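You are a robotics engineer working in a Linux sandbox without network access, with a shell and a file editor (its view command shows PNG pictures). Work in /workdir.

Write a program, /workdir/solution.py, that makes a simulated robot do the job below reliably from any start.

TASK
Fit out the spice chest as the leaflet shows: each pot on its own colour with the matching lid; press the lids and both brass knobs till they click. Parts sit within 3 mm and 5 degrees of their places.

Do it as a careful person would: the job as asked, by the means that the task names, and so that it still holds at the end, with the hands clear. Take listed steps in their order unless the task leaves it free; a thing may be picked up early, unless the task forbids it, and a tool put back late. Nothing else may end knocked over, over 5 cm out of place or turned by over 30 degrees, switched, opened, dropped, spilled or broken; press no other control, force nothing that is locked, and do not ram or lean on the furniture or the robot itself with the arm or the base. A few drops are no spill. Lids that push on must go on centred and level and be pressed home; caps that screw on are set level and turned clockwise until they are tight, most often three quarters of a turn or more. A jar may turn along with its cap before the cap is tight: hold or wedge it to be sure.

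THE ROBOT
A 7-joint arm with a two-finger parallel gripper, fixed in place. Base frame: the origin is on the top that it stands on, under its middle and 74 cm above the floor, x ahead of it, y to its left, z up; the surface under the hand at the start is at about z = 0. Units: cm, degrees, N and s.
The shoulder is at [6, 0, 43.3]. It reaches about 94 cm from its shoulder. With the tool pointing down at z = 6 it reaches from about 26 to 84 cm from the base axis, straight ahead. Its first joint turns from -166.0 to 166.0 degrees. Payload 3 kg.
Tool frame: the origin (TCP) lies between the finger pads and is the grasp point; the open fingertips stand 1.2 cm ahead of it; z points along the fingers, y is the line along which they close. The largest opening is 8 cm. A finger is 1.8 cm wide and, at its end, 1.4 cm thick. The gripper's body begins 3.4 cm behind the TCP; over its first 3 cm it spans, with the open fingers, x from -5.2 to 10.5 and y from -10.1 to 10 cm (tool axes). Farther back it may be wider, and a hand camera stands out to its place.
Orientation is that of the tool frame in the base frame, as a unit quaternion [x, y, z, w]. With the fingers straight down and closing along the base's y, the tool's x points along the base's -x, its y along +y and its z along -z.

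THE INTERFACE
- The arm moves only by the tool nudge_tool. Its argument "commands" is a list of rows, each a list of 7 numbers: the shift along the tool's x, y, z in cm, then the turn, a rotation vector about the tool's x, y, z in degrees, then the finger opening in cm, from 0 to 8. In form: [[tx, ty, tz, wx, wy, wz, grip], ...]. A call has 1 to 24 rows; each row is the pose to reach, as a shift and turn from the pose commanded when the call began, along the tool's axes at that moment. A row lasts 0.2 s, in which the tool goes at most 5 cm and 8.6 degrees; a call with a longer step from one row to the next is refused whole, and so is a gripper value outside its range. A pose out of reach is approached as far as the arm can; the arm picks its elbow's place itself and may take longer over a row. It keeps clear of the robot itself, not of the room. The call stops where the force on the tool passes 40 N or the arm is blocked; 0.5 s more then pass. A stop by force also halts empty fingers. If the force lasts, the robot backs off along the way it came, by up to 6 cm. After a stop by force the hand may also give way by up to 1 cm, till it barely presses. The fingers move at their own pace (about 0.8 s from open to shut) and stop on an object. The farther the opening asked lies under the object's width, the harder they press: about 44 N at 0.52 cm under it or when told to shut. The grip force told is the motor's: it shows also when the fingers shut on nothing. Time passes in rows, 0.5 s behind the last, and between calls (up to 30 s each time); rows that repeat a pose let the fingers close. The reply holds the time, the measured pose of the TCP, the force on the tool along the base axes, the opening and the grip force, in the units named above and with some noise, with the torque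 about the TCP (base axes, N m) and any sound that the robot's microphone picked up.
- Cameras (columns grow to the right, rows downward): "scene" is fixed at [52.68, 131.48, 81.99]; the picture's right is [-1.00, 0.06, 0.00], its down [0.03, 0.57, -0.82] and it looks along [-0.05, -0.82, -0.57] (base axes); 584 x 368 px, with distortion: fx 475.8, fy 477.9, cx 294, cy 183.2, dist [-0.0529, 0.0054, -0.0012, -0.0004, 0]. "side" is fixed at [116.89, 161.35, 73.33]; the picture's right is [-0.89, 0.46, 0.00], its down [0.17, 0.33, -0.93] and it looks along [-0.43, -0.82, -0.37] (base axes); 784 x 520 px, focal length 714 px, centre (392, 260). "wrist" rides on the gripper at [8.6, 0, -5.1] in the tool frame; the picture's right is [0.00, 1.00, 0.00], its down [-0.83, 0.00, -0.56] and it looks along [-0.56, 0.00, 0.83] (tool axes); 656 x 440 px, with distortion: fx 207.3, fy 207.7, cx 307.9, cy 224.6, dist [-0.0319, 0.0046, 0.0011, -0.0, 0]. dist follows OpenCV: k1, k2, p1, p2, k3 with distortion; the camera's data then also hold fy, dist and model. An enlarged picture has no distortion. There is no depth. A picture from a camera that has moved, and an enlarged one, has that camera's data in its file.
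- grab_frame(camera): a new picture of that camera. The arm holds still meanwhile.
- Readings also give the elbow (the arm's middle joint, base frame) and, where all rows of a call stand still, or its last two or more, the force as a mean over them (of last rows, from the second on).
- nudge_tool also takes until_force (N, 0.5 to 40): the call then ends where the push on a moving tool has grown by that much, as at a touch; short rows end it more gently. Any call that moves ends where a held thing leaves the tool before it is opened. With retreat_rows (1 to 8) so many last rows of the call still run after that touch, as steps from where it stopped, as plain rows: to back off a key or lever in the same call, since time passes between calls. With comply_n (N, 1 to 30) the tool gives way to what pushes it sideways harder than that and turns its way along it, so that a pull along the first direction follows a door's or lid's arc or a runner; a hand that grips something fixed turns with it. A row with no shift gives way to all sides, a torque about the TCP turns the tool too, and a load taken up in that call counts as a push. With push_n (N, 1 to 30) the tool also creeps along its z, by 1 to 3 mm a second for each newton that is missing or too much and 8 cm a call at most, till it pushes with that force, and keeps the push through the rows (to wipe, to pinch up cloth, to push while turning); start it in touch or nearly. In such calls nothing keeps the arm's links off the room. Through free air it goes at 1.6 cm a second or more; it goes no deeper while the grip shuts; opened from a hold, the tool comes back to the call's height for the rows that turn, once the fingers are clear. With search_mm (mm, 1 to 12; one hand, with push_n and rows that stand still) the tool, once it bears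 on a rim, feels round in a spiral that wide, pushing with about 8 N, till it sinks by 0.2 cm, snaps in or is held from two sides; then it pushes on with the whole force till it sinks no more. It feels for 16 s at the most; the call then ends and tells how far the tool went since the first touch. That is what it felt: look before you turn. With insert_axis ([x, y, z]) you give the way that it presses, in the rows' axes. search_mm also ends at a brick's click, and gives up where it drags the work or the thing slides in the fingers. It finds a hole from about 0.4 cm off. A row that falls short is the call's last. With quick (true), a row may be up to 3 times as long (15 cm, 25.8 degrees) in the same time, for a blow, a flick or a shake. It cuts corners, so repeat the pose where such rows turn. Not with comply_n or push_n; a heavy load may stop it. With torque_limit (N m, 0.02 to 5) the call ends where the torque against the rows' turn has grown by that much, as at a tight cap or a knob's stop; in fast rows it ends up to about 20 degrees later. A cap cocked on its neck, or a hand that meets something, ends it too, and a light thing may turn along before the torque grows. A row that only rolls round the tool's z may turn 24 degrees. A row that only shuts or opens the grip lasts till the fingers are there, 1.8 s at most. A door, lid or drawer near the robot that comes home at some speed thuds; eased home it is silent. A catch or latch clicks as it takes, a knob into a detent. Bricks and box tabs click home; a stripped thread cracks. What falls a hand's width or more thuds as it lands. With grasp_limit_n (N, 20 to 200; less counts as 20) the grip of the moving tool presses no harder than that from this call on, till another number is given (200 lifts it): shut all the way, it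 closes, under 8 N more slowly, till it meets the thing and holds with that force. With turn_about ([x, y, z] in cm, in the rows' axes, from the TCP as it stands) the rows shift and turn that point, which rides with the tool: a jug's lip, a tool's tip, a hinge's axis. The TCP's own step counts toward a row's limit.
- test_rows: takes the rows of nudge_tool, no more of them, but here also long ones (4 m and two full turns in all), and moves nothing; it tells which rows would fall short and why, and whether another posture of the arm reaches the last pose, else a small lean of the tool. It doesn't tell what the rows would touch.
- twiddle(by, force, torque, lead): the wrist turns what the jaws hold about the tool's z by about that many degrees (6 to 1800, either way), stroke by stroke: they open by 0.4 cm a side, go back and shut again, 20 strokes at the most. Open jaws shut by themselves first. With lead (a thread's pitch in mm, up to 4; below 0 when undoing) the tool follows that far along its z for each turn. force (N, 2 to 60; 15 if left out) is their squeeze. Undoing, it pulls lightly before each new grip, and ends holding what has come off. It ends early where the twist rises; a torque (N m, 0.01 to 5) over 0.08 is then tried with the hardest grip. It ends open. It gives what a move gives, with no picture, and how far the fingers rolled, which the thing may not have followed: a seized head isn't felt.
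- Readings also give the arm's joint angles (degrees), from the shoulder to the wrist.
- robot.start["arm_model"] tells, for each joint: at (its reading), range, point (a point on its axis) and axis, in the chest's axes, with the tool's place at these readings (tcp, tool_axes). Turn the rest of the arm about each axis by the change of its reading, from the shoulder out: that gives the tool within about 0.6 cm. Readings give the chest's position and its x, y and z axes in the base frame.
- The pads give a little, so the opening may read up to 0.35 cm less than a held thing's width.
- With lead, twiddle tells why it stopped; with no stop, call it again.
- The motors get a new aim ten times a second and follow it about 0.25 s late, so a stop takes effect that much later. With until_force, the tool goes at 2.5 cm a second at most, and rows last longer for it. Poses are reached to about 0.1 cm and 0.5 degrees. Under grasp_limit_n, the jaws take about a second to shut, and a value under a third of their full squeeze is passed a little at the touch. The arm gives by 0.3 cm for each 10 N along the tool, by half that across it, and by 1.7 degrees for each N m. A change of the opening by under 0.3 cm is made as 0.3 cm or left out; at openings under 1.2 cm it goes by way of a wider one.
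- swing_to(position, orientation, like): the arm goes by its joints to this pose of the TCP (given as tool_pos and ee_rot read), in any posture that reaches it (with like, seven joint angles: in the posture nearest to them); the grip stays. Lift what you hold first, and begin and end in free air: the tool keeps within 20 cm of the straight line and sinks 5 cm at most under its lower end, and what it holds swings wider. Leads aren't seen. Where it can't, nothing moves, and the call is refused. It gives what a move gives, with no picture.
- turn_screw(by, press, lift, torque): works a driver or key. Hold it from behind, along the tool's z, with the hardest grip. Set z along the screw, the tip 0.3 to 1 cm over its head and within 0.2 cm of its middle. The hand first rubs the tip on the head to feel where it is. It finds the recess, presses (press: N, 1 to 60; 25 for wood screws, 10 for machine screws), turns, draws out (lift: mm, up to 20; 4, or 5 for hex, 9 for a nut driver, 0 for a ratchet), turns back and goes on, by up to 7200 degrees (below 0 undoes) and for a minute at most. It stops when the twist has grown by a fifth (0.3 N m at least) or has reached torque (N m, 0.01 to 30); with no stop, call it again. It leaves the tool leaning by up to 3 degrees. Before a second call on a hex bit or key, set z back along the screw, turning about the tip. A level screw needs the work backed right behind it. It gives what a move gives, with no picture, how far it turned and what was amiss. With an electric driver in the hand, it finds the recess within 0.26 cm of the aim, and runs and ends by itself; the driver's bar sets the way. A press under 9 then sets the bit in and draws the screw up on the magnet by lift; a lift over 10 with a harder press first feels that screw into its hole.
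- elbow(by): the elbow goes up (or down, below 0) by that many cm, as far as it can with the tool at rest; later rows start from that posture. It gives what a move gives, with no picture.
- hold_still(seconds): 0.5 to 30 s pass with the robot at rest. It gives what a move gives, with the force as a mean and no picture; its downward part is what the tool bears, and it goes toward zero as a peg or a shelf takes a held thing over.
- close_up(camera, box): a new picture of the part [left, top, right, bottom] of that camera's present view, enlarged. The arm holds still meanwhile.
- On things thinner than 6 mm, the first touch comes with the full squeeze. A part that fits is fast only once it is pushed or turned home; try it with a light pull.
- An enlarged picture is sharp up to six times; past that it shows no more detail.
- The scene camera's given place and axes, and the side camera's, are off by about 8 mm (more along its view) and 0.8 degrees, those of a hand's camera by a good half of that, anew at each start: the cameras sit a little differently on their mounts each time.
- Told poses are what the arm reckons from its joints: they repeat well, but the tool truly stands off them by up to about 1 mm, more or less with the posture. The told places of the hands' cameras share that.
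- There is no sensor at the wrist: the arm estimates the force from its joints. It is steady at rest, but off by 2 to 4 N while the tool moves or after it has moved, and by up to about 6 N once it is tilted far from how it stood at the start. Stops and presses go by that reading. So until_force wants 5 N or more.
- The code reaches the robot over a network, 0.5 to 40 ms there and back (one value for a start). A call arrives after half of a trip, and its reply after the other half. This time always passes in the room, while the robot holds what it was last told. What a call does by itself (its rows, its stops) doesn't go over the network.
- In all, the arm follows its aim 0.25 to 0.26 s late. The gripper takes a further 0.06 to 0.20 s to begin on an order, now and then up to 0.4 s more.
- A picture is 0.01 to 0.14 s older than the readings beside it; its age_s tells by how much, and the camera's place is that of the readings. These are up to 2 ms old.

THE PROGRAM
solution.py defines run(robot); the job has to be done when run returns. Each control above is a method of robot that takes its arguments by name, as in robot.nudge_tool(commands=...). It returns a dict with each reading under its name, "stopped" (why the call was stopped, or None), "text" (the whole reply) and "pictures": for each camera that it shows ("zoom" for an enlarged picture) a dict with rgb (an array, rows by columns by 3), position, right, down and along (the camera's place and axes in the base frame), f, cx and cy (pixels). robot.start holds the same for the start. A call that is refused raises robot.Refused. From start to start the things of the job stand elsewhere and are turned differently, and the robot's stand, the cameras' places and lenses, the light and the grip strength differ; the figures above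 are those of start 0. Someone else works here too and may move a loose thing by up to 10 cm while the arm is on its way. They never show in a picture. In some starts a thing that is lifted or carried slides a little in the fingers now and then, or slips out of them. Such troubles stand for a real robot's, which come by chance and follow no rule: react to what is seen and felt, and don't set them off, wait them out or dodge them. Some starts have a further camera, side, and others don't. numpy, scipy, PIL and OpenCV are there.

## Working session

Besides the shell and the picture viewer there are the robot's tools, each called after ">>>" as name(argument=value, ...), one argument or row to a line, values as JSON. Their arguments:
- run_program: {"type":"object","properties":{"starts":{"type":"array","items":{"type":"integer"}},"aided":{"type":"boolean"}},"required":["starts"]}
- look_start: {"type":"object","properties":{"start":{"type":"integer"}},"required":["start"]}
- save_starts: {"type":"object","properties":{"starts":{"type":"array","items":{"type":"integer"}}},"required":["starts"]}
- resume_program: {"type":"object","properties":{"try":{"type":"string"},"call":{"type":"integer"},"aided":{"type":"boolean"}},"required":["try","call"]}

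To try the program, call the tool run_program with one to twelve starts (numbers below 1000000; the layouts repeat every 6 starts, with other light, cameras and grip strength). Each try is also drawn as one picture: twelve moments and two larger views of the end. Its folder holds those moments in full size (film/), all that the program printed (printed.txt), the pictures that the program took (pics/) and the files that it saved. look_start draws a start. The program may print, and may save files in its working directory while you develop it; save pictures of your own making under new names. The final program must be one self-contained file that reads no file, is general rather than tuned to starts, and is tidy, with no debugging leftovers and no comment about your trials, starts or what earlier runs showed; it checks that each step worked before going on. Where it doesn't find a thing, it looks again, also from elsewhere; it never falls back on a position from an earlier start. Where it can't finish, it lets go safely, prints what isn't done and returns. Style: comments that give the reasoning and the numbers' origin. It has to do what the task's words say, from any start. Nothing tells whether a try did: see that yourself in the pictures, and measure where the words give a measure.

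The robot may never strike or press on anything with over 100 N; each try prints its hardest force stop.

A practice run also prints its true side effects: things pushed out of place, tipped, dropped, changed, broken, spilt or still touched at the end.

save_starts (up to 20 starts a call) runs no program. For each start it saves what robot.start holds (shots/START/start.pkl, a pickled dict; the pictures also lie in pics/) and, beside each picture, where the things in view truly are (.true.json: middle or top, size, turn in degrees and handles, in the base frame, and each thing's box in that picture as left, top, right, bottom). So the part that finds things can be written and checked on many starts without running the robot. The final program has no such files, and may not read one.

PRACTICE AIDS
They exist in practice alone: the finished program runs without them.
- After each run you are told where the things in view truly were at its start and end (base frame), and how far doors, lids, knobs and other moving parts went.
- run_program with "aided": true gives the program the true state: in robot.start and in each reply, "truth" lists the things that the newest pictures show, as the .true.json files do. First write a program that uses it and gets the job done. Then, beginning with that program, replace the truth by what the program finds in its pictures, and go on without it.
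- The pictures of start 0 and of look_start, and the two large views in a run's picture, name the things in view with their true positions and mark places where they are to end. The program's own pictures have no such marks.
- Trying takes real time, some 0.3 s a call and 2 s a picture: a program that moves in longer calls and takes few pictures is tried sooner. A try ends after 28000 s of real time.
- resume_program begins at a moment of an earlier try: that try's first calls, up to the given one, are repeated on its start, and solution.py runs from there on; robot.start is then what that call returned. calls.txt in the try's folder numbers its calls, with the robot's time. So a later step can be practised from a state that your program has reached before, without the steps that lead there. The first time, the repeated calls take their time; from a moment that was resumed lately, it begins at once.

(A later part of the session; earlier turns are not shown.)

>>> run_program(
  starts=[75,76,77,78,79,80,81,82,83,84,85,86],
)

```text
start 75: the program ran to its end; ended at 1330 s after 989 calls; force stops 0; side effects: none; picture: runs/045_start75/film.png
truly, at the start (base frame, cm): teak chest base middle [48.2, 20.8, 3.0], turned -139.0 degrees; long divider middle [41.9, -13.7, 2.1], turned -136.0 degrees; short divider middle [36.3, -8.0, 2.1], turned -136.0 degrees; short divider middle [39.1, -10.8, 2.1], turned -136.0 degrees; brown spice pot middle [82.6, 31.7, 2.5], turned -140.0 degrees; red spice pot middle [70.9, 38.0, 2.5], turned -140.0 degrees; yellow spice pot middle [47.2, 37.9, 2.5], turned -134.0 degrees; green spice pot middle [61.4, 37.4, 2.5], turned -125.0 degrees; black spice pot middle [56.8, 49.2, 2.5], turned -113.0 degrees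; chest cover middle [65.3, 7.7, 3.9], turned -133.0 degrees; white spice pot middle [72.2, 54.3, 2.5], turned -159.0 degrees; red pot lid middle [20.4, -2.0, 1.1], turned -111.0 degrees; brown pot lid middle [30.8, 11.2, 1.1], turned -125.0 degrees; white pot lid middle [33.6, 0.0, 1.1], turned -136.0 degrees; green pot lid middle [27.2, 21.6, 1.1], turned -156.0 degrees; black pot lid middle [38.7, 4.4, 1.1], turned -135.0 degrees
truly, at the end (base frame, cm): teak chest base middle [48.2, 20.8, 3.0], turned -139.0 degrees; long divider middle [48.2, 20.8, 3.6], turned -139.0 degrees; short divider middle [50.6, 22.9, 3.6], turned -49.0 degrees; short divider middle [45.8, 18.6, 3.6], turned -49.0 degrees; brown spice pot middle [45.5, 14.2, 4.5], turned -180.0 degrees; red spice pot middle [55.2, 22.8, 4.5], turned -174.0 degrees; yellow spice pot middle [50.4, 18.4, 4.5], turned 179.0 degrees; green spice pot middle [46.2, 23.2, 4.5], turned -129.0 degrees; black spice pot middle [41.2, 19.0, 4.5], turned -71.0 degrees; chest cover middle [65.3, 7.7, 3.9], turned -133.0 degrees; white spice pot middle [51.1, 27.7, 4.5], turned 61.0 degrees; red pot lid middle [55.2, 22.8, 7.5], turned -69.0 degrees; brown pot lid middle [45.5, 14.2, 7.5], turned -144.0 degrees; white pot lid middle [51.1, 27.7, 7.5], turned -96.0 degrees; green pot lid middle [46.2, 23.2, 7.5], turned -147.0 degrees; black pot lid middle [41.2, 19.0, 7.5], turned -154.0 degrees
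brown pot: it slipped out of the fingers
white lid: it slipped out of the fingers
white lid: there is no room for the hand
the white lid isn't to be seen
Not done: white lid, cover, first knob, second knob

start 76: the program ran to its end; ended at 1058 s after 713 calls; force stops 0; side effects: none; picture: runs/045_start76/film.png
truly, at the start (base frame, cm): teak chest base middle [48.8, 20.3, 3.0], turned -135.0 degrees; long divider middle [42.1, -13.3, 2.1], turned -145.0 degrees; short divider middle [37.5, -6.7, 2.1], turned -145.0 degrees; short divider middle [39.8, -10.0, 2.1], turned -145.0 degrees; brown spice pot middle [77.8, 45.0, 2.5], turned -119.0 degrees; red spice pot middle [73.4, 36.2, 2.5], turned -104.0 degrees; yellow spice pot middle [53.2, 41.7, 2.5], turned -144.0 degrees; green spice pot middle [59.4, 37.9, 2.5], turned -135.0 degrees; black spice pot middle [67.0, 41.4, 2.5], turned -138.0 degrees; chest cover middle [63.3, 10.5, 3.9], turned -139.0 degrees; white spice pot middle [64.1, 50.7, 2.5], turned -134.0 degrees; red pot lid middle [18.6, 14.1, 1.1], turned -167.0 degrees; brown pot lid middle [35.6, 26.7, 1.1], turned -168.0 degrees; white pot lid middle [32.6, 0.2, 1.1], turned -131.0 degrees; green pot lid middle [24.9, 3.1, 1.1], turned -113.0 degrees; black pot lid middle [39.3, 4.2, 1.1], turned -132.0 degrees
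truly, at the end (base frame, cm): teak chest base middle [48.8, 20.3, 3.0], turned -135.0 degrees; long divider middle [48.8, 20.3, 3.6], turned -135.0 degrees; short divider middle [51.0, 22.6, 3.6], turned -45.0 degrees; short divider middle [46.4, 18.1, 3.6], turned -45.0 degrees; brown spice pot middle [46.5, 13.4, 4.5], turned 63.0 degrees; red spice pot middle [55.8, 22.7, 4.5], turned -117.0 degrees; yellow spice pot middle [51.1, 18.1, 4.5], turned 153.0 degrees; green spice pot middle [46.6, 22.8, 4.5], turned -120.0 degrees; black spice pot middle [41.9, 18.1, 4.5], turned -78.0 degrees; chest cover middle [48.7, 20.3, 8.1], turned -135.0 degrees; white spice pot middle [51.2, 27.3, 4.5], turned -134.0 degrees; red pot lid middle [55.8, 22.7, 7.5], turned -167.0 degrees; brown pot lid middle [46.5, 13.4, 7.5], turned -87.0 degrees; white pot lid middle [51.2, 27.3, 7.5], turned -85.0 degrees; green pot lid middle [46.6, 22.8, 7.5], turned -84.0 degrees; black pot lid middle [41.9, 18.1, 7.5], turned -132.0 degrees
red pot: things aren't as they were last seen
brown lid: it slipped out of the fingers
The spice chest is fitted out.

start 77: the program ran to its end; ended at 906 s after 521 calls; force stops 0; side effects: none; picture: runs/045_start77/film.png
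truly, at the start (base frame, cm): teak chest base middle [50.2, -18.6, 3.0], turned 172.0 degrees; long divider middle [21.9, -40.3, 2.1], turned -176.0 degrees; short divider middle [21.2, -32.4, 2.1], turned -176.0 degrees; short divider middle [21.5, -36.3, 2.1], turned -176.0 degrees; brown spice pot middle [82.4, -26.1, 2.5], turned 176.0 degrees; red spice pot middle [76.1, -35.4, 2.5], turned -160.0 degrees; yellow spice pot middle [69.6, -8.9, 2.5], turned -171.0 degrees; green spice pot middle [72.5, -24.1, 2.5], turned 179.0 degrees; black spice pot middle [78.5, -11.7, 2.5], turned -160.0 degrees; chest cover middle [54.4, -38.8, 3.9], turned 171.0 degrees; white spice pot middle [86.9, -5.5, 2.5], turned -176.0 degrees; red pot lid middle [23.1, -7.7, 1.1], turned -169.0 degrees; brown pot lid middle [38.4, -3.2, 1.1], turned -143.0 degrees; white pot lid middle [22.6, -25.3, 1.1], turned -164.0 degrees; green pot lid middle [22.9, -15.9, 1.1], turned 164.0 degrees; black pot lid middle [29.8, -22.9, 1.1], turned 180.0 degrees
truly, at the end (base frame, cm): teak chest base middle [50.2, -18.6, 3.0], turned 172.0 degrees; long divider middle [50.2, -18.6, 3.6], turned 172.0 degrees; short divider middle [47.0, -18.2, 3.6], turned -98.0 degrees; short divider middle [53.4, -19.0, 3.6], turned -98.0 degrees; brown spice pot middle [43.4, -20.9, 4.5], turned 19.0 degrees; red spice pot middle [56.3, -22.7, 4.5], turned 177.0 degrees; yellow spice pot middle [49.8, -21.8, 4.5], turned 152.0 degrees; green spice pot middle [50.7, -15.4, 4.5], turned -158.0 degrees; black spice pot middle [44.2, -14.5, 4.5], turned -108.0 degrees; chest cover middle [54.4, -38.8, 3.9], turned 171.0 degrees; white spice pot middle [95.1, -7.0, 2.5], turned -174.0 degrees; red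 pot lid middle [23.1, -7.7, 1.1], turned -169.0 degrees; brown pot lid middle [38.4, -3.2, 1.1], turned -143.0 degrees; white pot lid middle [22.6, -25.3, 1.1], turned -164.0 degrees; green pot lid middle [22.9, -15.9, 1.1], turned 164.0 degrees; black pot lid middle [29.8, -22.9, 1.1], turned 180.0 degrees
white pot: things aren't as they were last seen
white pot: there is no room for the hand
white pot: there is no room for the hand
white pot: there is no room for the hand
white pot: there is no room for the hand
white pot: there is no room for the hand
white pot: there is no room for the hand
white pot: there is no room for the hand
white pot: there is no room for the hand
white pot: there is no room for the hand
white pot: there is no room for the hand
white pot: there is no room for the hand
Not done: white pot, brown lid, yellow lid, red lid, black lid, green lid, white lid, cover, first knob, second knob

start 78: the program ran to its end; ended at 1027 s after 721 calls; force stops 0; side effects: none; picture: runs/045_start78/film.png
truly, at the start (base frame, cm): teak chest base middle [50.6, 21.3, 3.0], turned -138.0 degrees; long divider middle [49.3, -14.1, 2.1], turned -144.0 degrees; short divider middle [44.7, -7.6, 2.1], turned -144.0 degrees; short divider middle [47.0, -10.9, 2.1], turned -144.0 degrees; brown spice pot middle [83.3, 31.0, 2.5], turned -164.0 degrees; red spice pot middle [76.9, 23.7, 2.5], turned -171.0 degrees; yellow spice pot middle [59.3, 40.9, 2.5], turned -132.0 degrees; green spice pot middle [68.7, 30.7, 2.5], turned -132.0 degrees; black spice pot middle [67.2, 43.1, 2.5], turned -133.0 degrees; chest cover middle [63.6, 7.5, 3.9], turned -134.0 degrees; white spice pot middle [57.6, 54.1, 2.5], turned -165.0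 degrees; red pot lid middle [21.1, 0.1, 1.1], turned -111.0 degrees; brown pot lid middle [29.5, 23.9, 1.1], turned -163.0 degrees; white pot lid middle [30.0, -2.5, 1.1], turned -136.0 degrees; green pot lid middle [26.7, 6.8, 1.1], turned -140.0 degrees; black pot lid middle [37.3, 5.7, 1.1], turned -169.0 degrees
truly, at the end (base frame, cm): teak chest base middle [50.6, 21.3, 3.0], turned -138.0 degrees; long divider middle [50.6, 21.3, 3.6], turned -138.0 degrees; short divider middle [53.0, 23.5, 3.6], turned -48.0 degrees; short divider middle [48.2, 19.1, 3.6], turned -48.0 degrees; brown spice pot middle [48.0, 14.7, 4.5], turned 28.0 degrees; red spice pot middle [57.7, 23.2, 4.5], turned 172.0 degrees; yellow spice pot middle [52.8, 19.0, 4.5], turned -165.0 degrees; green spice pot middle [48.4, 23.7, 4.5], turned -104.0 degrees; black spice pot middle [43.5, 19.4, 4.5], turned -90.0 degrees; chest cover middle [50.6, 21.3, 8.1], turned -138.0 degrees; white spice pot middle [53.2, 28.2, 4.5], turned -163.0 degrees; red pot lid middle [57.7, 23.2, 7.5], turned -84.0 degrees; brown pot lid middle [48.0, 14.7, 7.5], turned -166.0 degrees; white pot lid middle [53.2, 28.2, 7.5], turned -94.0 degrees; green pot lid middle [48.4, 23.7, 7.5], turned -113.0 degrees; black pot lid middle [43.5, 19.4, 7.5], turned -158.0 degrees
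red pot: it slipped out of the fingers
white pot: it slipped out of the fingers
The spice chest is fitted out.

start 79: the program ran to its end; ended at 957 s after 654 calls; force stops 0; side effects: none; picture: runs/045_start79/film.png
truly, at the start (base frame, cm): teak chest base middle [40.4, -20.5, 3.0], turned -179.0 degrees; long divider middle [21.1, -41.3, 2.1], turned -178.0 degrees; short divider middle [20.7, -33.3, 2.1], turned -178.0 degrees; short divider middle [20.9, -37.3, 2.1], turned -178.0 degrees; brown spice pot middle [78.9, -31.6, 2.5], turned -164.0 degrees; red spice pot middle [69.9, -31.3, 2.5], turned -166.0 degrees; yellow spice pot middle [56.0, -3.0, 2.5], turned -161.0 degrees; green spice pot middle [60.8, -16.1, 2.5], turned 178.0 degrees; black spice pot middle [68.7, -9.9, 2.5], turned -179.0 degrees; chest cover middle [50.7, -38.2, 3.9], turned 180.0 degrees; white spice pot middle [79.6, -15.2, 2.5], turned 153.0 degrees; red pot lid middle [17.1, -6.3, 1.1], turned -171.0 degrees; brown pot lid middle [28.5, -5.9, 1.1], turned 174.0 degrees; white pot lid middle [10.6, -27.4, 1.1], turned -167.0 degrees; green pot lid middle [17.7, -14.6, 1.1], turned -143.0 degrees; black pot lid middle [20.8, -23.9, 1.1], turned -174.0 degrees
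truly, at the end (base frame, cm): teak chest base middle [40.5, -20.5, 3.0], turned -179.0 degrees; long divider middle [40.5, -20.5, 3.6], turned -179.0 degrees; short divider middle [37.3, -20.5, 3.6], turned 91.0 degrees; short divider middle [43.7, -20.5, 3.6], turned -89.0 degrees; brown spice pot middle [34.0, -23.9, 4.5], turned 17.0 degrees; red spice pot middle [47.1, -23.6, 4.5], turned 180.0 degrees; yellow spice pot middle [40.6, -23.7, 4.5], turned 155.0 degrees; green spice pot middle [40.4, -17.1, 4.5], turned -167.0 degrees; black spice pot middle [33.9, -17.4, 4.5], turned 123.0 degrees; chest cover middle [40.5, -20.5, 8.1], turned -179.0 degrees; white spice pot middle [47.0, -17.0, 4.5], turned 168.0 degrees; red pot lid middle [47.1, -23.6, 7.5], turned 161.0 degrees; brown pot lid middle [34.0, -23.9, 7.5], turned 160.0 degrees; white pot lid middle [47.0, -17.0, 7.5], turned -107.0 degrees; green pot lid middle [40.4, -17.1, 7.5], turned -112.0 degrees; black pot lid middle [33.9, -17.4, 7.5], turned 173.0 degrees
The spice chest is fitted out.

start 80: the program ran to its end; ended at 971 s after 674 calls; force stops 0; side effects: none; picture: runs/045_start80/film.png
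truly, at the start (base frame, cm): teak chest base middle [49.7, 20.6, 3.0], turned -141.0 degrees; long divider middle [42.4, -12.4, 2.1], turned -148.0 degrees; short divider middle [38.2, -5.6, 2.1], turned -148.0 degrees; short divider middle [40.3, -9.0, 2.1], turned -148.0 degrees; brown spice pot middle [79.6, 41.7, 2.5], turned -165.0 degrees; red spice pot middle [76.7, 25.5, 2.5], turned -120.0 degrees; yellow spice pot middle [60.1, 39.8, 2.5], turned -133.0 degrees; green spice pot middle [64.1, 33.3, 2.5], turned -148.0 degrees; black spice pot middle [53.0, 47.9, 2.5], turned -105.0 degrees; chest cover middle [64.9, 7.9, 3.9], turned -137.0 degrees; white spice pot middle [61.2, 54.8, 2.5], turned -130.0 degrees; red pot lid middle [19.4, 0.3, 1.1], turned -148.0 degrees; brown pot lid middle [31.9, 26.0, 1.1], turned -164.0 degrees; white pot lid middle [33.4, -0.2, 1.1], turned -124.0 degrees; green pot lid middle [20.1, 11.2, 1.1], turned -170.0 degrees; black pot lid middle [36.9, 6.3, 1.1], turned -131.0 degrees
truly, at the end (base frame, cm): teak chest base middle [49.7, 20.6, 3.0], turned -141.0 degrees; long divider middle [49.7, 20.6, 3.6], turned -141.0 degrees; short divider middle [52.3, 22.6, 3.6], turned -51.0 degrees; short divider middle [47.2, 18.6, 3.6], turned -51.0 degrees; brown spice pot middle [46.8, 14.1, 4.5], turned 9.0 degrees; red spice pot middle [57.0, 22.2, 4.5], turned -141.0 degrees; yellow spice pot middle [51.9, 18.1, 4.5], turned 176.0 degrees; green spice pot middle [47.7, 23.1, 4.5], turned -138.0 degrees; black spice pot middle [42.7, 19.2, 4.5], turned -99.0 degrees; chest cover middle [49.7, 20.6, 8.1], turned -141.0 degrees; white spice pot middle [52.8, 27.3, 4.5], turned -136.0 degrees; red pot lid middle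 [57.0, 22.2, 7.5], turned -124.0 degrees; brown pot lid middle [46.8, 14.1, 7.5], turned -80.0 degrees; white pot lid middle [52.8, 27.3, 7.5], turned -85.0 degrees; green pot lid middle [47.7, 23.1, 7.5], turned -162.0 degrees; black pot lid middle [42.7, 19.2, 7.5], turned -122.0 degrees
black pot: things aren't as they were last seen
The spice chest is fitted out.

start 81: the program ran to its end; ended at 878 s after 504 calls; force stops 0; side effects: none; picture: runs/045_start81/film.png
truly, at the start (base frame, cm): teak chest base middle [48.1, 20.8, 3.0], turned -139.0 degrees; long divider middle [41.9, -13.7, 2.1], turned -136.0 degrees; short divider middle [36.3, -7.9, 2.1], turned -136.0 degrees; short divider middle [39.1, -10.8, 2.1], turned -136.0 degrees; brown spice pot middle [82.6, 31.8, 2.5], turned -140.0 degrees; red spice pot middle [70.9, 38.0, 2.5], turned -140.0 degrees; yellow spice pot middle [47.2, 38.0, 2.5], turned -134.0 degrees; green spice pot middle [61.4, 37.5, 2.5], turned -125.0 degrees; black spice pot middle [56.8, 49.2, 2.5], turned -113.0 degrees; chest cover middle [65.3, 7.7, 3.9], turned -133.0 degrees; white spice pot middle [72.2, 54.4, 2.5], turned -159.0 degrees; red pot lid middle [20.4, -1.9, 1.1], turned -111.0 degrees; brown pot lid middle [30.8, 11.2, 1.1], turned -125.0 degrees; white pot lid middle [33.6, 0.0, 1.1], turned -136.0 degrees; green pot lid middle [27.2, 21.6, 1.1], turned -156.0 degrees; black pot lid middle [38.7, 4.4, 1.1], turned -135.0 degrees
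truly, at the end (base frame, cm): teak chest base middle [48.1, 20.8, 3.0], turned -139.0 degrees; long divider middle [48.2, 20.9, 3.6], turned -138.0 degrees; short divider middle [50.6, 23.0, 3.6], turned -49.0 degrees; short divider middle [45.7, 18.7, 3.6], turned -48.0 degrees; brown spice pot middle [45.4, 14.1, 4.5], turned 52.0 degrees; red spice pot middle [55.2, 22.8, 4.5], turned -173.0 degrees; yellow spice pot middle [50.4, 18.5, 4.5], turned 178.0 degrees; green spice pot middle [46.1, 23.3, 4.5], turned -128.0 degrees; black spice pot middle [41.1, 19.0, 4.5], turned -71.0 degrees; chest cover middle [65.3, 7.7, 3.9], turned -133.0 degrees; white spice pot middle [77.9, 58.3, 2.5], turned -161.0 degrees; red pot lid middle [20.4, -1.9, 1.1], turned -111.0 degrees; brown pot lid middle [30.8, 11.2, 1.1], turned -125.0 degrees; white pot lid middle [33.6, 0.0, 1.1], turned -136.0 degrees; green pot lid middle [27.2, 21.6, 1.1], turned -156.0 degrees; black pot lid middle [38.7, 4.4, 1.1], turned -135.0 degrees
white pot: things aren't as they were last seen
white pot: there is no room for the hand
white pot: there is no room for the hand
white pot: there is no room for the hand
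white pot: there is no room for the hand
white pot: there is no room for the hand
white pot: there is no room for the hand
white pot: there is no room for the hand
white pot: there is no room for the hand
white pot: there is no room for the hand
white pot: there is no room for the hand
white pot: there is no room for the hand
Not done: white pot, brown lid, yellow lid, red lid, black lid, green lid, white lid, cover, first knob, second knob

start 82: the program ran to its end; ended at 1048 s after 693 calls; force stops 0; side effects: none; picture: runs/045_start82/film.png
truly, at the start (base frame, cm): teak chest base middle [48.8, 20.3, 3.0], turned -135.0 degrees; long divider middle [42.1, -13.3, 2.1], turned -145.0 degrees; short divider middle [37.5, -6.7, 2.1], turned -145.0 degrees; short divider middle [39.8, -10.0, 2.1], turned -145.0 degrees; brown spice pot middle [77.8, 45.0, 2.5], turned -119.0 degrees; red spice pot middle [73.4, 36.2, 2.5], turned -104.0 degrees; yellow spice pot middle [53.2, 41.7, 2.5], turned -144.0 degrees; green spice pot middle [59.4, 37.9, 2.5], turned -135.0 degrees; black spice pot middle [67.0, 41.4, 2.5], turned -138.0 degrees; chest cover middle [63.3, 10.5, 3.9], turned -139.0 degrees; white spice pot middle [64.1, 50.7, 2.5], turned -134.0 degrees; red pot lid middle [18.6, 14.1, 1.1], turned -167.0 degrees; brown pot lid middle [35.6, 26.7, 1.1], turned -168.0 degrees; white pot lid middle [32.6, 0.2, 1.1], turned -131.0 degrees; green pot lid middle [24.9, 3.1, 1.1], turned -113.0 degrees; black pot lid middle [39.3, 4.2, 1.1], turned -132.0 degrees
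truly, at the end (base frame, cm): teak chest base middle [48.8, 20.3, 3.0], turned -135.0 degrees; long divider middle [48.8, 20.3, 3.6], turned -135.0 degrees; short divider middle [51.1, 22.6, 3.6], turned -45.0 degrees; short divider middle [46.5, 18.0, 3.6], turned -45.0 degrees; brown spice pot middle [46.4, 13.4, 4.5], turned 62.0 degrees; red spice pot middle [55.8, 22.7, 4.5], turned -134.0 degrees; yellow spice pot middle [51.2, 18.0, 4.5], turned 157.0 degrees; green spice pot middle [46.5, 22.8, 4.5], turned -120.0 degrees; black spice pot middle [41.9, 18.1, 4.5], turned -78.0 degrees; chest cover middle [48.8, 20.4, 8.1], turned -135.0 degrees; white spice pot middle [51.1, 27.2, 4.5], turned -132.0 degrees; red pot lid middle [55.8, 22.7, 7.5], turned -166.0 degrees; brown pot lid middle [46.4, 13.4, 7.5], turned -79.0 degrees; white pot lid middle [51.1, 27.2, 7.5], turned -84.0 degrees; green pot lid middle [46.5, 22.8, 7.5], turned -83.0 degrees; black pot lid middle [41.9, 18.1, 7.5], turned -130.0 degrees
The spice chest is fitted out.

start 83: the program ran to its end; ended at 994 s after 690 calls; force stops 0; side effects: none; picture: runs/045_start83/film.png
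truly, at the start (base frame, cm): teak chest base middle [50.2, -18.6, 3.0], turned 172.0 degrees; long divider middle [21.8, -40.3, 2.1], turned -176.0 degrees; short divider middle [21.2, -32.4, 2.1], turned -176.0 degrees; short divider middle [21.5, -36.3, 2.1], turned -176.0 degrees; brown spice pot middle [82.3, -26.1, 2.5], turned 176.0 degrees; red spice pot middle [76.1, -35.4, 2.5], turned -160.0 degrees; yellow spice pot middle [69.5, -8.9, 2.5], turned -171.0 degrees; green spice pot middle [72.5, -24.1, 2.5], turned 179.0 degrees; black spice pot middle [78.5, -11.7, 2.5], turned -160.0 degrees; chest cover middle [54.4, -38.8, 3.9], turned 171.0 degrees; white spice pot middle [86.9, -5.5, 2.5], turned -176.0 degrees; red pot lid middle [23.1, -7.7, 1.1], turned -169.0 degrees; brown pot lid middle [38.4, -3.2, 1.1], turned -143.0 degrees; white pot lid middle [22.6, -25.3, 1.1], turned -164.0 degrees; green pot lid middle [22.9, -15.9, 1.1], turned 164.0 degrees; black pot lid middle [29.8, -22.9, 1.1], turned 180.0 degrees
truly, at the end (base frame, cm): teak chest base middle [50.2, -18.6, 3.0], turned 172.0 degrees; long divider middle [50.2, -18.6, 3.6], turned 172.0 degrees; short divider middle [47.0, -18.2, 3.6], turned -98.0 degrees; short divider middle [53.4, -19.1, 3.6], turned -98.0 degrees; brown spice pot middle [43.5, -21.0, 4.5], turned 19.0 degrees; red spice pot middle [56.2, -22.7, 4.5], turned 178.0 degrees; yellow spice pot middle [49.7, -21.8, 4.5], turned 152.0 degrees; green spice pot middle [50.7, -15.5, 4.5], turned -159.0 degrees; black spice pot middle [44.3, -14.4, 4.5], turned -107.0 degrees; chest cover middle [50.2, -18.5, 8.1], turned 172.0 degrees; white spice pot middle [57.1, -16.2, 4.5], turned 71.0 degrees; red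 pot lid middle [56.2, -22.7, 7.5], turned -174.0 degrees; brown pot lid middle [43.5, -21.0, 7.5], turned -151.0 degrees; white pot lid middle [57.1, -16.2, 7.5], turned -112.0 degrees; green pot lid middle [50.7, -15.5, 7.5], turned -159.0 degrees; black pot lid middle [44.3, -14.4, 7.5], turned 172.0 degrees
The spice chest is fitted out.

start 84: the program ran to its end; ended at 977 s after 688 calls; force stops 0; side effects: none; picture: runs/045_start84/film.png
truly, at the start (base frame, cm): teak chest base middle [50.6, 21.3, 3.0], turned -138.0 degrees; long divider middle [49.4, -14.1, 2.1], turned -144.0 degrees; short divider middle [44.7, -7.6, 2.1], turned -144.0 degrees; short divider middle [47.0, -10.8, 2.1], turned -144.0 degrees; brown spice pot middle [83.3, 31.0, 2.5], turned -164.0 degrees; red spice pot middle [76.9, 23.7, 2.5], turned -171.0 degrees; yellow spice pot middle [59.3, 40.9, 2.5], turned -132.0 degrees; green spice pot middle [68.7, 30.7, 2.5], turned -132.0 degrees; black spice pot middle [67.2, 43.1, 2.5], turned -133.0 degrees; chest cover middle [63.6, 7.5, 3.9], turned -134.0 degrees; white spice pot middle [57.6, 54.1, 2.5], turned -165.0 degrees; red pot lid middle [21.1, 0.2, 1.1], turned -111.0 degrees; brown pot lid middle [29.5, 23.9, 1.1], turned -163.0 degrees; white pot lid middle [30.0, -2.4, 1.1], turned -136.0 degrees; green pot lid middle [26.7, 6.8, 1.1], turned -140.0 degrees; black pot lid middle [37.3, 5.7, 1.1], turned -169.0 degrees
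truly, at the end (base frame, cm): teak chest base middle [50.6, 21.3, 3.0], turned -138.0 degrees; long divider middle [50.6, 21.3, 3.6], turned -138.0 degrees; short divider middle [53.0, 23.5, 3.6], turned -48.0 degrees; short divider middle [48.2, 19.1, 3.6], turned -48.0 degrees; brown spice pot middle [48.0, 14.4, 4.5], turned 33.0 degrees; red spice pot middle [57.7, 23.3, 4.5], turned 171.0 degrees; yellow spice pot middle [53.0, 18.9, 4.5], turned -160.0 degrees; green spice pot middle [48.5, 23.9, 4.5], turned -106.0 degrees; black spice pot middle [43.5, 19.3, 4.5], turned -91.0 degrees; chest cover middle [50.6, 21.3, 8.1], turned -138.0 degrees; white spice pot middle [53.4, 28.1, 4.5], turned -170.0 degrees; red pot lid middle [57.7, 23.3, 7.5], turned -83.0 degrees; brown pot lid middle [48.0, 14.4, 7.5], turned -166.0 degrees; white pot lid middle [53.4, 28.1, 7.5], turned -100.0 degrees; green pot lid middle [48.5, 23.9, 7.5], turned -112.0 degrees; black pot lid middle [43.5, 19.3, 7.5], turned -157.0 degrees
long divider: it has slid in the fingers
second short divider: it has slid in the fingers
The spice chest is fitted out.

start 85: the program ran to its end; ended at 983 s after 656 calls; force stops 0; side effects: none; picture: runs/045_start85/film.png
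truly, at the start (base frame, cm): teak chest base middle [40.4, -20.5, 3.0], turned -179.0 degrees; long divider middle [21.1, -41.3, 2.1], turned -178.0 degrees; short divider middle [20.7, -33.3, 2.1], turned -178.0 degrees; short divider middle [20.9, -37.3, 2.1], turned -178.0 degrees; brown spice pot middle [78.9, -31.6, 2.5], turned -164.0 degrees; red spice pot middle [69.9, -31.3, 2.5], turned -166.0 degrees; yellow spice pot middle [56.0, -3.0, 2.5], turned -161.0 degrees; green spice pot middle [60.8, -16.1, 2.5], turned 178.0 degrees; black spice pot middle [68.7, -9.9, 2.5], turned -179.0 degrees; chest cover middle [50.7, -38.2, 3.9], turned 180.0 degrees; white spice pot middle [79.6, -15.2, 2.5], turned 153.0 degrees; red pot lid middle [17.1, -6.3, 1.1], turned -171.0 degrees; brown pot lid middle [28.5, -5.9, 1.1], turned 174.0 degrees; white pot lid middle [10.6, -27.4, 1.1], turned -167.0 degrees; green pot lid middle [17.7, -14.6, 1.1], turned -143.0 degrees; black pot lid middle [20.8, -23.9, 1.1], turned -174.0 degrees
truly, at the end (base frame, cm): teak chest base middle [40.5, -20.5, 3.0], turned -179.0 degrees; long divider middle [40.5, -20.5, 3.6], turned -179.0 degrees; short divider middle [37.2, -20.6, 3.6], turned 91.0 degrees; short divider middle [43.7, -20.4, 3.6], turned -89.0 degrees; brown spice pot middle [34.1, -23.7, 4.5], turned 18.0 degrees; red spice pot middle [47.1, -23.6, 4.5], turned -180.0 degrees; yellow spice pot middle [40.7, -23.6, 4.5], turned 155.0 degrees; green spice pot middle [40.3, -17.2, 4.5], turned -166.0 degrees; black spice pot middle [34.0, -17.4, 4.5], turned 123.0 degrees; chest cover middle [40.5, -20.4, 8.1], turned -179.0 degrees; white spice pot middle [46.9, -17.1, 4.5], turned 169.0 degrees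; red pot lid middle [47.1, -23.6, 7.5], turned 161.0 degrees; brown pot lid middle [34.1, -23.7, 7.5], turned 160.0 degrees; white pot lid middle [46.9, -17.1, 7.5], turned -115.0 degrees; green pot lid middle [40.3, -17.2, 7.5], turned -112.0 degrees; black pot lid middle [34.0, -17.4, 7.5], turned 173.0 degrees
white lid: it slipped out of the fingers
The spice chest is fitted out.

start 86: the program ran to its end; ended at 946 s after 634 calls; force stops 1, the hardest at 40 N; side effects: none; picture: runs/045_start86/film.png
truly, at the start (base frame, cm): teak chest base middle [49.7, 20.6, 3.0], turned -141.0 degrees; long divider middle [42.4, -12.4, 2.1], turned -148.0 degrees; short divider middle [38.2, -5.6, 2.1], turned -148.0 degrees; short divider middle [40.3, -9.0, 2.1], turned -148.0 degrees; brown spice pot middle [79.6, 41.7, 2.5], turned -165.0 degrees; red spice pot middle [76.7, 25.5, 2.5], turned -120.0 degrees; yellow spice pot middle [60.1, 39.8, 2.5], turned -133.0 degrees; green spice pot middle [64.1, 33.3, 2.5], turned -148.0 degrees; black spice pot middle [53.0, 47.9, 2.5], turned -105.0 degrees; chest cover middle [64.9, 7.9, 3.9], turned -137.0 degrees; white spice pot middle [61.2, 54.8, 2.5], turned -130.0 degrees; red pot lid middle [19.4, 0.3, 1.1], turned -148.0 degrees; brown pot lid middle [31.9, 26.0, 1.1], turned -164.0 degrees; white pot lid middle [33.4, -0.2, 1.1], turned -124.0 degrees; green pot lid middle [20.1, 11.2, 1.1], turned -170.0 degrees; black pot lid middle [36.9, 6.3, 1.1], turned -131.0 degrees
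truly, at the end (base frame, cm): teak chest base middle [49.7, 20.6, 3.0], turned -141.0 degrees; long divider middle [49.7, 20.6, 3.6], turned -141.0 degrees; short divider middle [52.3, 22.7, 3.6], turned -51.0 degrees; short divider middle [47.2, 18.5, 3.6], turned -51.0 degrees; brown spice pot middle [46.7, 14.0, 4.5], turned 9.0 degrees; red spice pot middle [56.9, 22.2, 4.5], turned -141.0 degrees; yellow spice pot middle [51.8, 18.1, 4.5], turned 176.0 degrees; green spice pot middle [47.8, 23.2, 4.5], turned -139.0 degrees; black spice pot middle [42.7, 19.1, 4.5], turned -66.0 degrees; chest cover middle [49.7, 20.5, 8.1], turned -141.0 degrees; white spice pot middle [52.7, 27.3, 4.5], turned -137.0 degrees; red pot lid middle [56.9, 22.2, 7.5], turned -124.0 degrees; brown pot lid middle [46.7, 14.0, 7.5], turned -80.0 degrees; white pot lid middle [52.7, 27.3, 7.5], turned -85.0 degrees; green pot lid middle [47.8, 23.2, 7.5], turned -161.0 degrees; black pot lid middle [42.7, 19.1, 7.5], turned -123.0 degrees
The spice chest is fitted out.
```

```bash
cd /workdir; ls; ls -d */ | head -50; wc -l src/*.py solution.py; cat build.sh; cat fn.sh
```

```text
__pycache__
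build.sh
dev
ev
final_v31.py
final_v39.py
fn.sh
lg
mont.py
pics
runs
sh
shots
sm
solution.py
src
src_v17
src_v23
src_v27
src_v31
src_v33
src_v35
src_v37
src_v38
src_v39
start0
tr.py
__pycache__/
dev/
pics/
runs/
shots/
src/
src_v17/
src_v23/
src_v27/
src_v31/
src_v33/
src_v35/
src_v37/
src_v38/
src_v39/
start0/
   371 src/a_geom.py
   441 src/b_vision.py
   214 src/c_arm.py
   412 src/d_scene.py
   448 src/e_job.py
   146 src/f_job.py
  2015 solution.py
  4047 total
#!/bin/bash
# build.sh [final | experiment.py]
cd /workdir
if [ "$1" = final ]; then cat src/*.py | grep -v "^ *log(" > solution.py; else cat src/*.py dev/wrap.py $1 > solution.py; fi
python3 -m py_compile solution.py && wc -l solution.py
f () 
{ 
    sed -n "$2p" runs/${RUN:-025}_start$1/log.txt | grep -v "inspect BASE\|locate BASE\|way [0-9]\|test every\|^   turned" | sed -E 's/ F \[.*\] op/ op/; s/ t [0-9.]+ / /; s/\{.until_force.: ([0-9]+)[.0]*\}/u\1/; s/([0-9]\.[0-9])[0-9]([ )])/\1\2/g; s/ +/ /g' | cut -c1-${3:-130}
}
g () 
{ 
    sed -n "$2p" runs/${RUN}_start$1/log.txt | grep -v "firm \|way [0-9]\|test every" | sed -E 's/ M \[[^]]*\]//; s/ t [0-9.]+ / /; s/\{.until_force.: ([0-9]+)[.0]*\}/u\1/; s/ +/ /g; s/as was asked.*commande//' | cut -c1-${3:-150}
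}
```

```bash
cd /workdir; cat src/f_job.py
```

```text
# --------------------------------------------------------------------------------------- job

class Job:
    """Works through the leaflet, always at the first step that isn't done."""

    def __init__(self, robot):
        self.troubles = (Trouble, robot.Refused)
        self.scene = Scene(Arm(robot))
        self.planner = Planner(self.scene)
        self.hand = Hand(self.scene, self.planner)
        scene = self.scene
        self.order = [*scene.dividers, *scene.pots.values(), *scene.lids.values(), scene.cover, *scene.knobs]
        self.homes = {}                       # each part's pose on the base
        # What each lid and knob has yet to be pressed onto.
        self.unpressed = dict(zip([*scene.lids.values(), *scene.knobs], [*scene.pots.values(), *scene.pins]))
        self.silent = []                      # those that were pressed, but gave no click
        self.seatings = Counter()
        self.shaken = False                   # whether there was a trouble since the chest was last looked over

    def prepare(self):
        scene = self.scene
        scene.calibrate()
        homes = [upright(0, 0, FLOOR)] + [upright(side * PITCH / 2, 0, FLOOR, 90) for side in SIDES]
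        homes += [upright(*scene.spots[colour], z) for z in (FLOOR, FLOOR + POT_HEIGHT - PLUG) for colour in COLOURS]
        homes += [upright(0, 0, WALL_TOP)] + [upright(side * PIN_X, 0, WALL_TOP + TAB) for side in SIDES]
        self.homes = dict(zip(self.order, homes))
        log('CAL', offset(np.eye(4), scene.camera.error), P(scene.base.pose))

    def seat(self, thing):
        """Where a part goes; a lid or knob follows its pot or pin."""
        seat = self.scene.base.pose @ self.homes[thing]
        if thing in self.unpressed:
            seat[:2, 3] = self.unpressed[thing].pose[:2, 3]
        return seat

    def is_in(self, thing):
        return thing in self.scene.fitted and thing not in self.unpressed

    def is_off(self, thing, allowed):
        """Whether a pot, open or under its lid, stands off its spot. Slots and pins leave other parts no such play."""
        return thing.shape in (POT, LID) and apart(thing.pose, self.seat(thing)) > allowed

    def next_part(self):
        """Of the 3 mm allowed, 0.8 are kept for the camera's error. A pot is centred anew three times at most."""
        return next((thing for thing in self.order
                     if not self.is_in(thing) or self.is_off(thing, 0.22) and self.seatings[thing] < 4), None)

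    def put_in(self, thing):
        hand, scene, anchor = self.hand, self.scene, self.unpressed.get(thing)
        hand.take(thing, lambda: self.planner.carry(thing, self.seat(thing)))
        hand.bring_over(anchor)
        seat = self.seat(thing)
        hand.sink(seat)
        if anchor:
            hand.push(16, 28)
        hand.let_go()
        thing.shift_to(seat)
        if anchor and not hand.arm.clicked:
            log('NOTE tips')
            hand.press_home(thing)
            self.silent += [] if hand.arm.clicked else [thing]
        scene.confirm(thing)
        scene.fitted.append(thing)
        self.seatings[thing] += 1
        self.unpressed.pop(thing, None)
        log('SEATED', thing.name, offset(self.seat(thing), thing.pose))
        if anchor in self.order:               # from now on a pot goes with its lid
            self.order.remove(anchor)
            thing.riders = [anchor]

    def advance(self, thing):
        """Brings a part one step nearer to its place."""
        hand, planner = self.hand, self.planner
        self.scene.survey()
        if not planner.can_grasp(thing):
            hand.take(thing, lambda: planner.turn_up(thing))
            hand.set_down()
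        elif thing not in self.scene.fitted and (spot := planner.stop_over(thing, self.seat(thing))) is not None:
            hand.take(thing, lambda: planner.carry(thing, spot))
            hand.set_down()
        else:
            self.put_in(thing)
            if self.next_part() is self.scene.cover:       # a last look at what the cover will shut in
                self.scene.inspect()

    def make_room(self, thing):
        """Puts the nearest loose part that stands within a hand's breadth aside. Tells whether there was one."""
        gaps = {other: other.distance(thing.skin).min() for other in self.order
                if other is not thing and other not in self.scene.fitted and tilt_of(other.pose) < 4}
        for other in sorted(gaps, key=gaps.get):
            if gaps[other] < 9 and np.isfinite(self.planner.put_aside(other).cost):
                self.hand.take(other, lambda: self.planner.put_aside(other))
                self.hand.set_down()
                return True
        return False

    def work(self):
        """Goes on till all is done, or one part has taken a dozen goes."""
        goes = Counter()
        while (thing := self.next_part()) and goes[thing] < 12:
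            try:
                if self.shaken and self.homes:
                    self.hand.free()
                    self.scene.inspect()
                    self.shaken = False
                    continue
                if not self.homes:
                    self.prepare()
                try:
                    self.advance(thing)
                except Cramped:
                    log('CRAMPED', thing.name)
                    if not self.make_room(thing):
                        if thing not in self.scene.fitted:         # a fresh look may show it otherwise
                            self.scene.lose(thing)
                        raise
            except self.troubles as trouble:
                log('TROUBLE', thing.name, trouble, P(self.hand.arm.pose), self.hand.arm.opening)
                print(f"{thing.name}: {trouble}")
                self.shaken = True
            goes[thing] += 1

    def leave(self):
        """Lowers whatever is still held onto what is under it, and takes the hand away."""
        hand, arm = self.hand, self.hand.arm
        if hand.holds():
            hand.feel_down(arm.pose[2, 3], last_stretch=arm.pose[2, 3])
            hand.let_go()
        arm.move(raised(arm.aim, max(0, 22 - arm.pose[2, 3])))

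    def report(self):
        undone = [thing.name for thing in self.order if not self.is_in(thing) or self.is_off(thing, 0.3)]
        undone += [f"{thing.name} (no click)" for thing in self.silent]
        print("Not done: " + ", ".join(undone) if undone else "The spice chest is fitted out.")


def run(robot):
    job = Job(robot)
    try:
        job.work()
    except Missing as missing:
        print(missing)
    job.leave()
    job.report()
```

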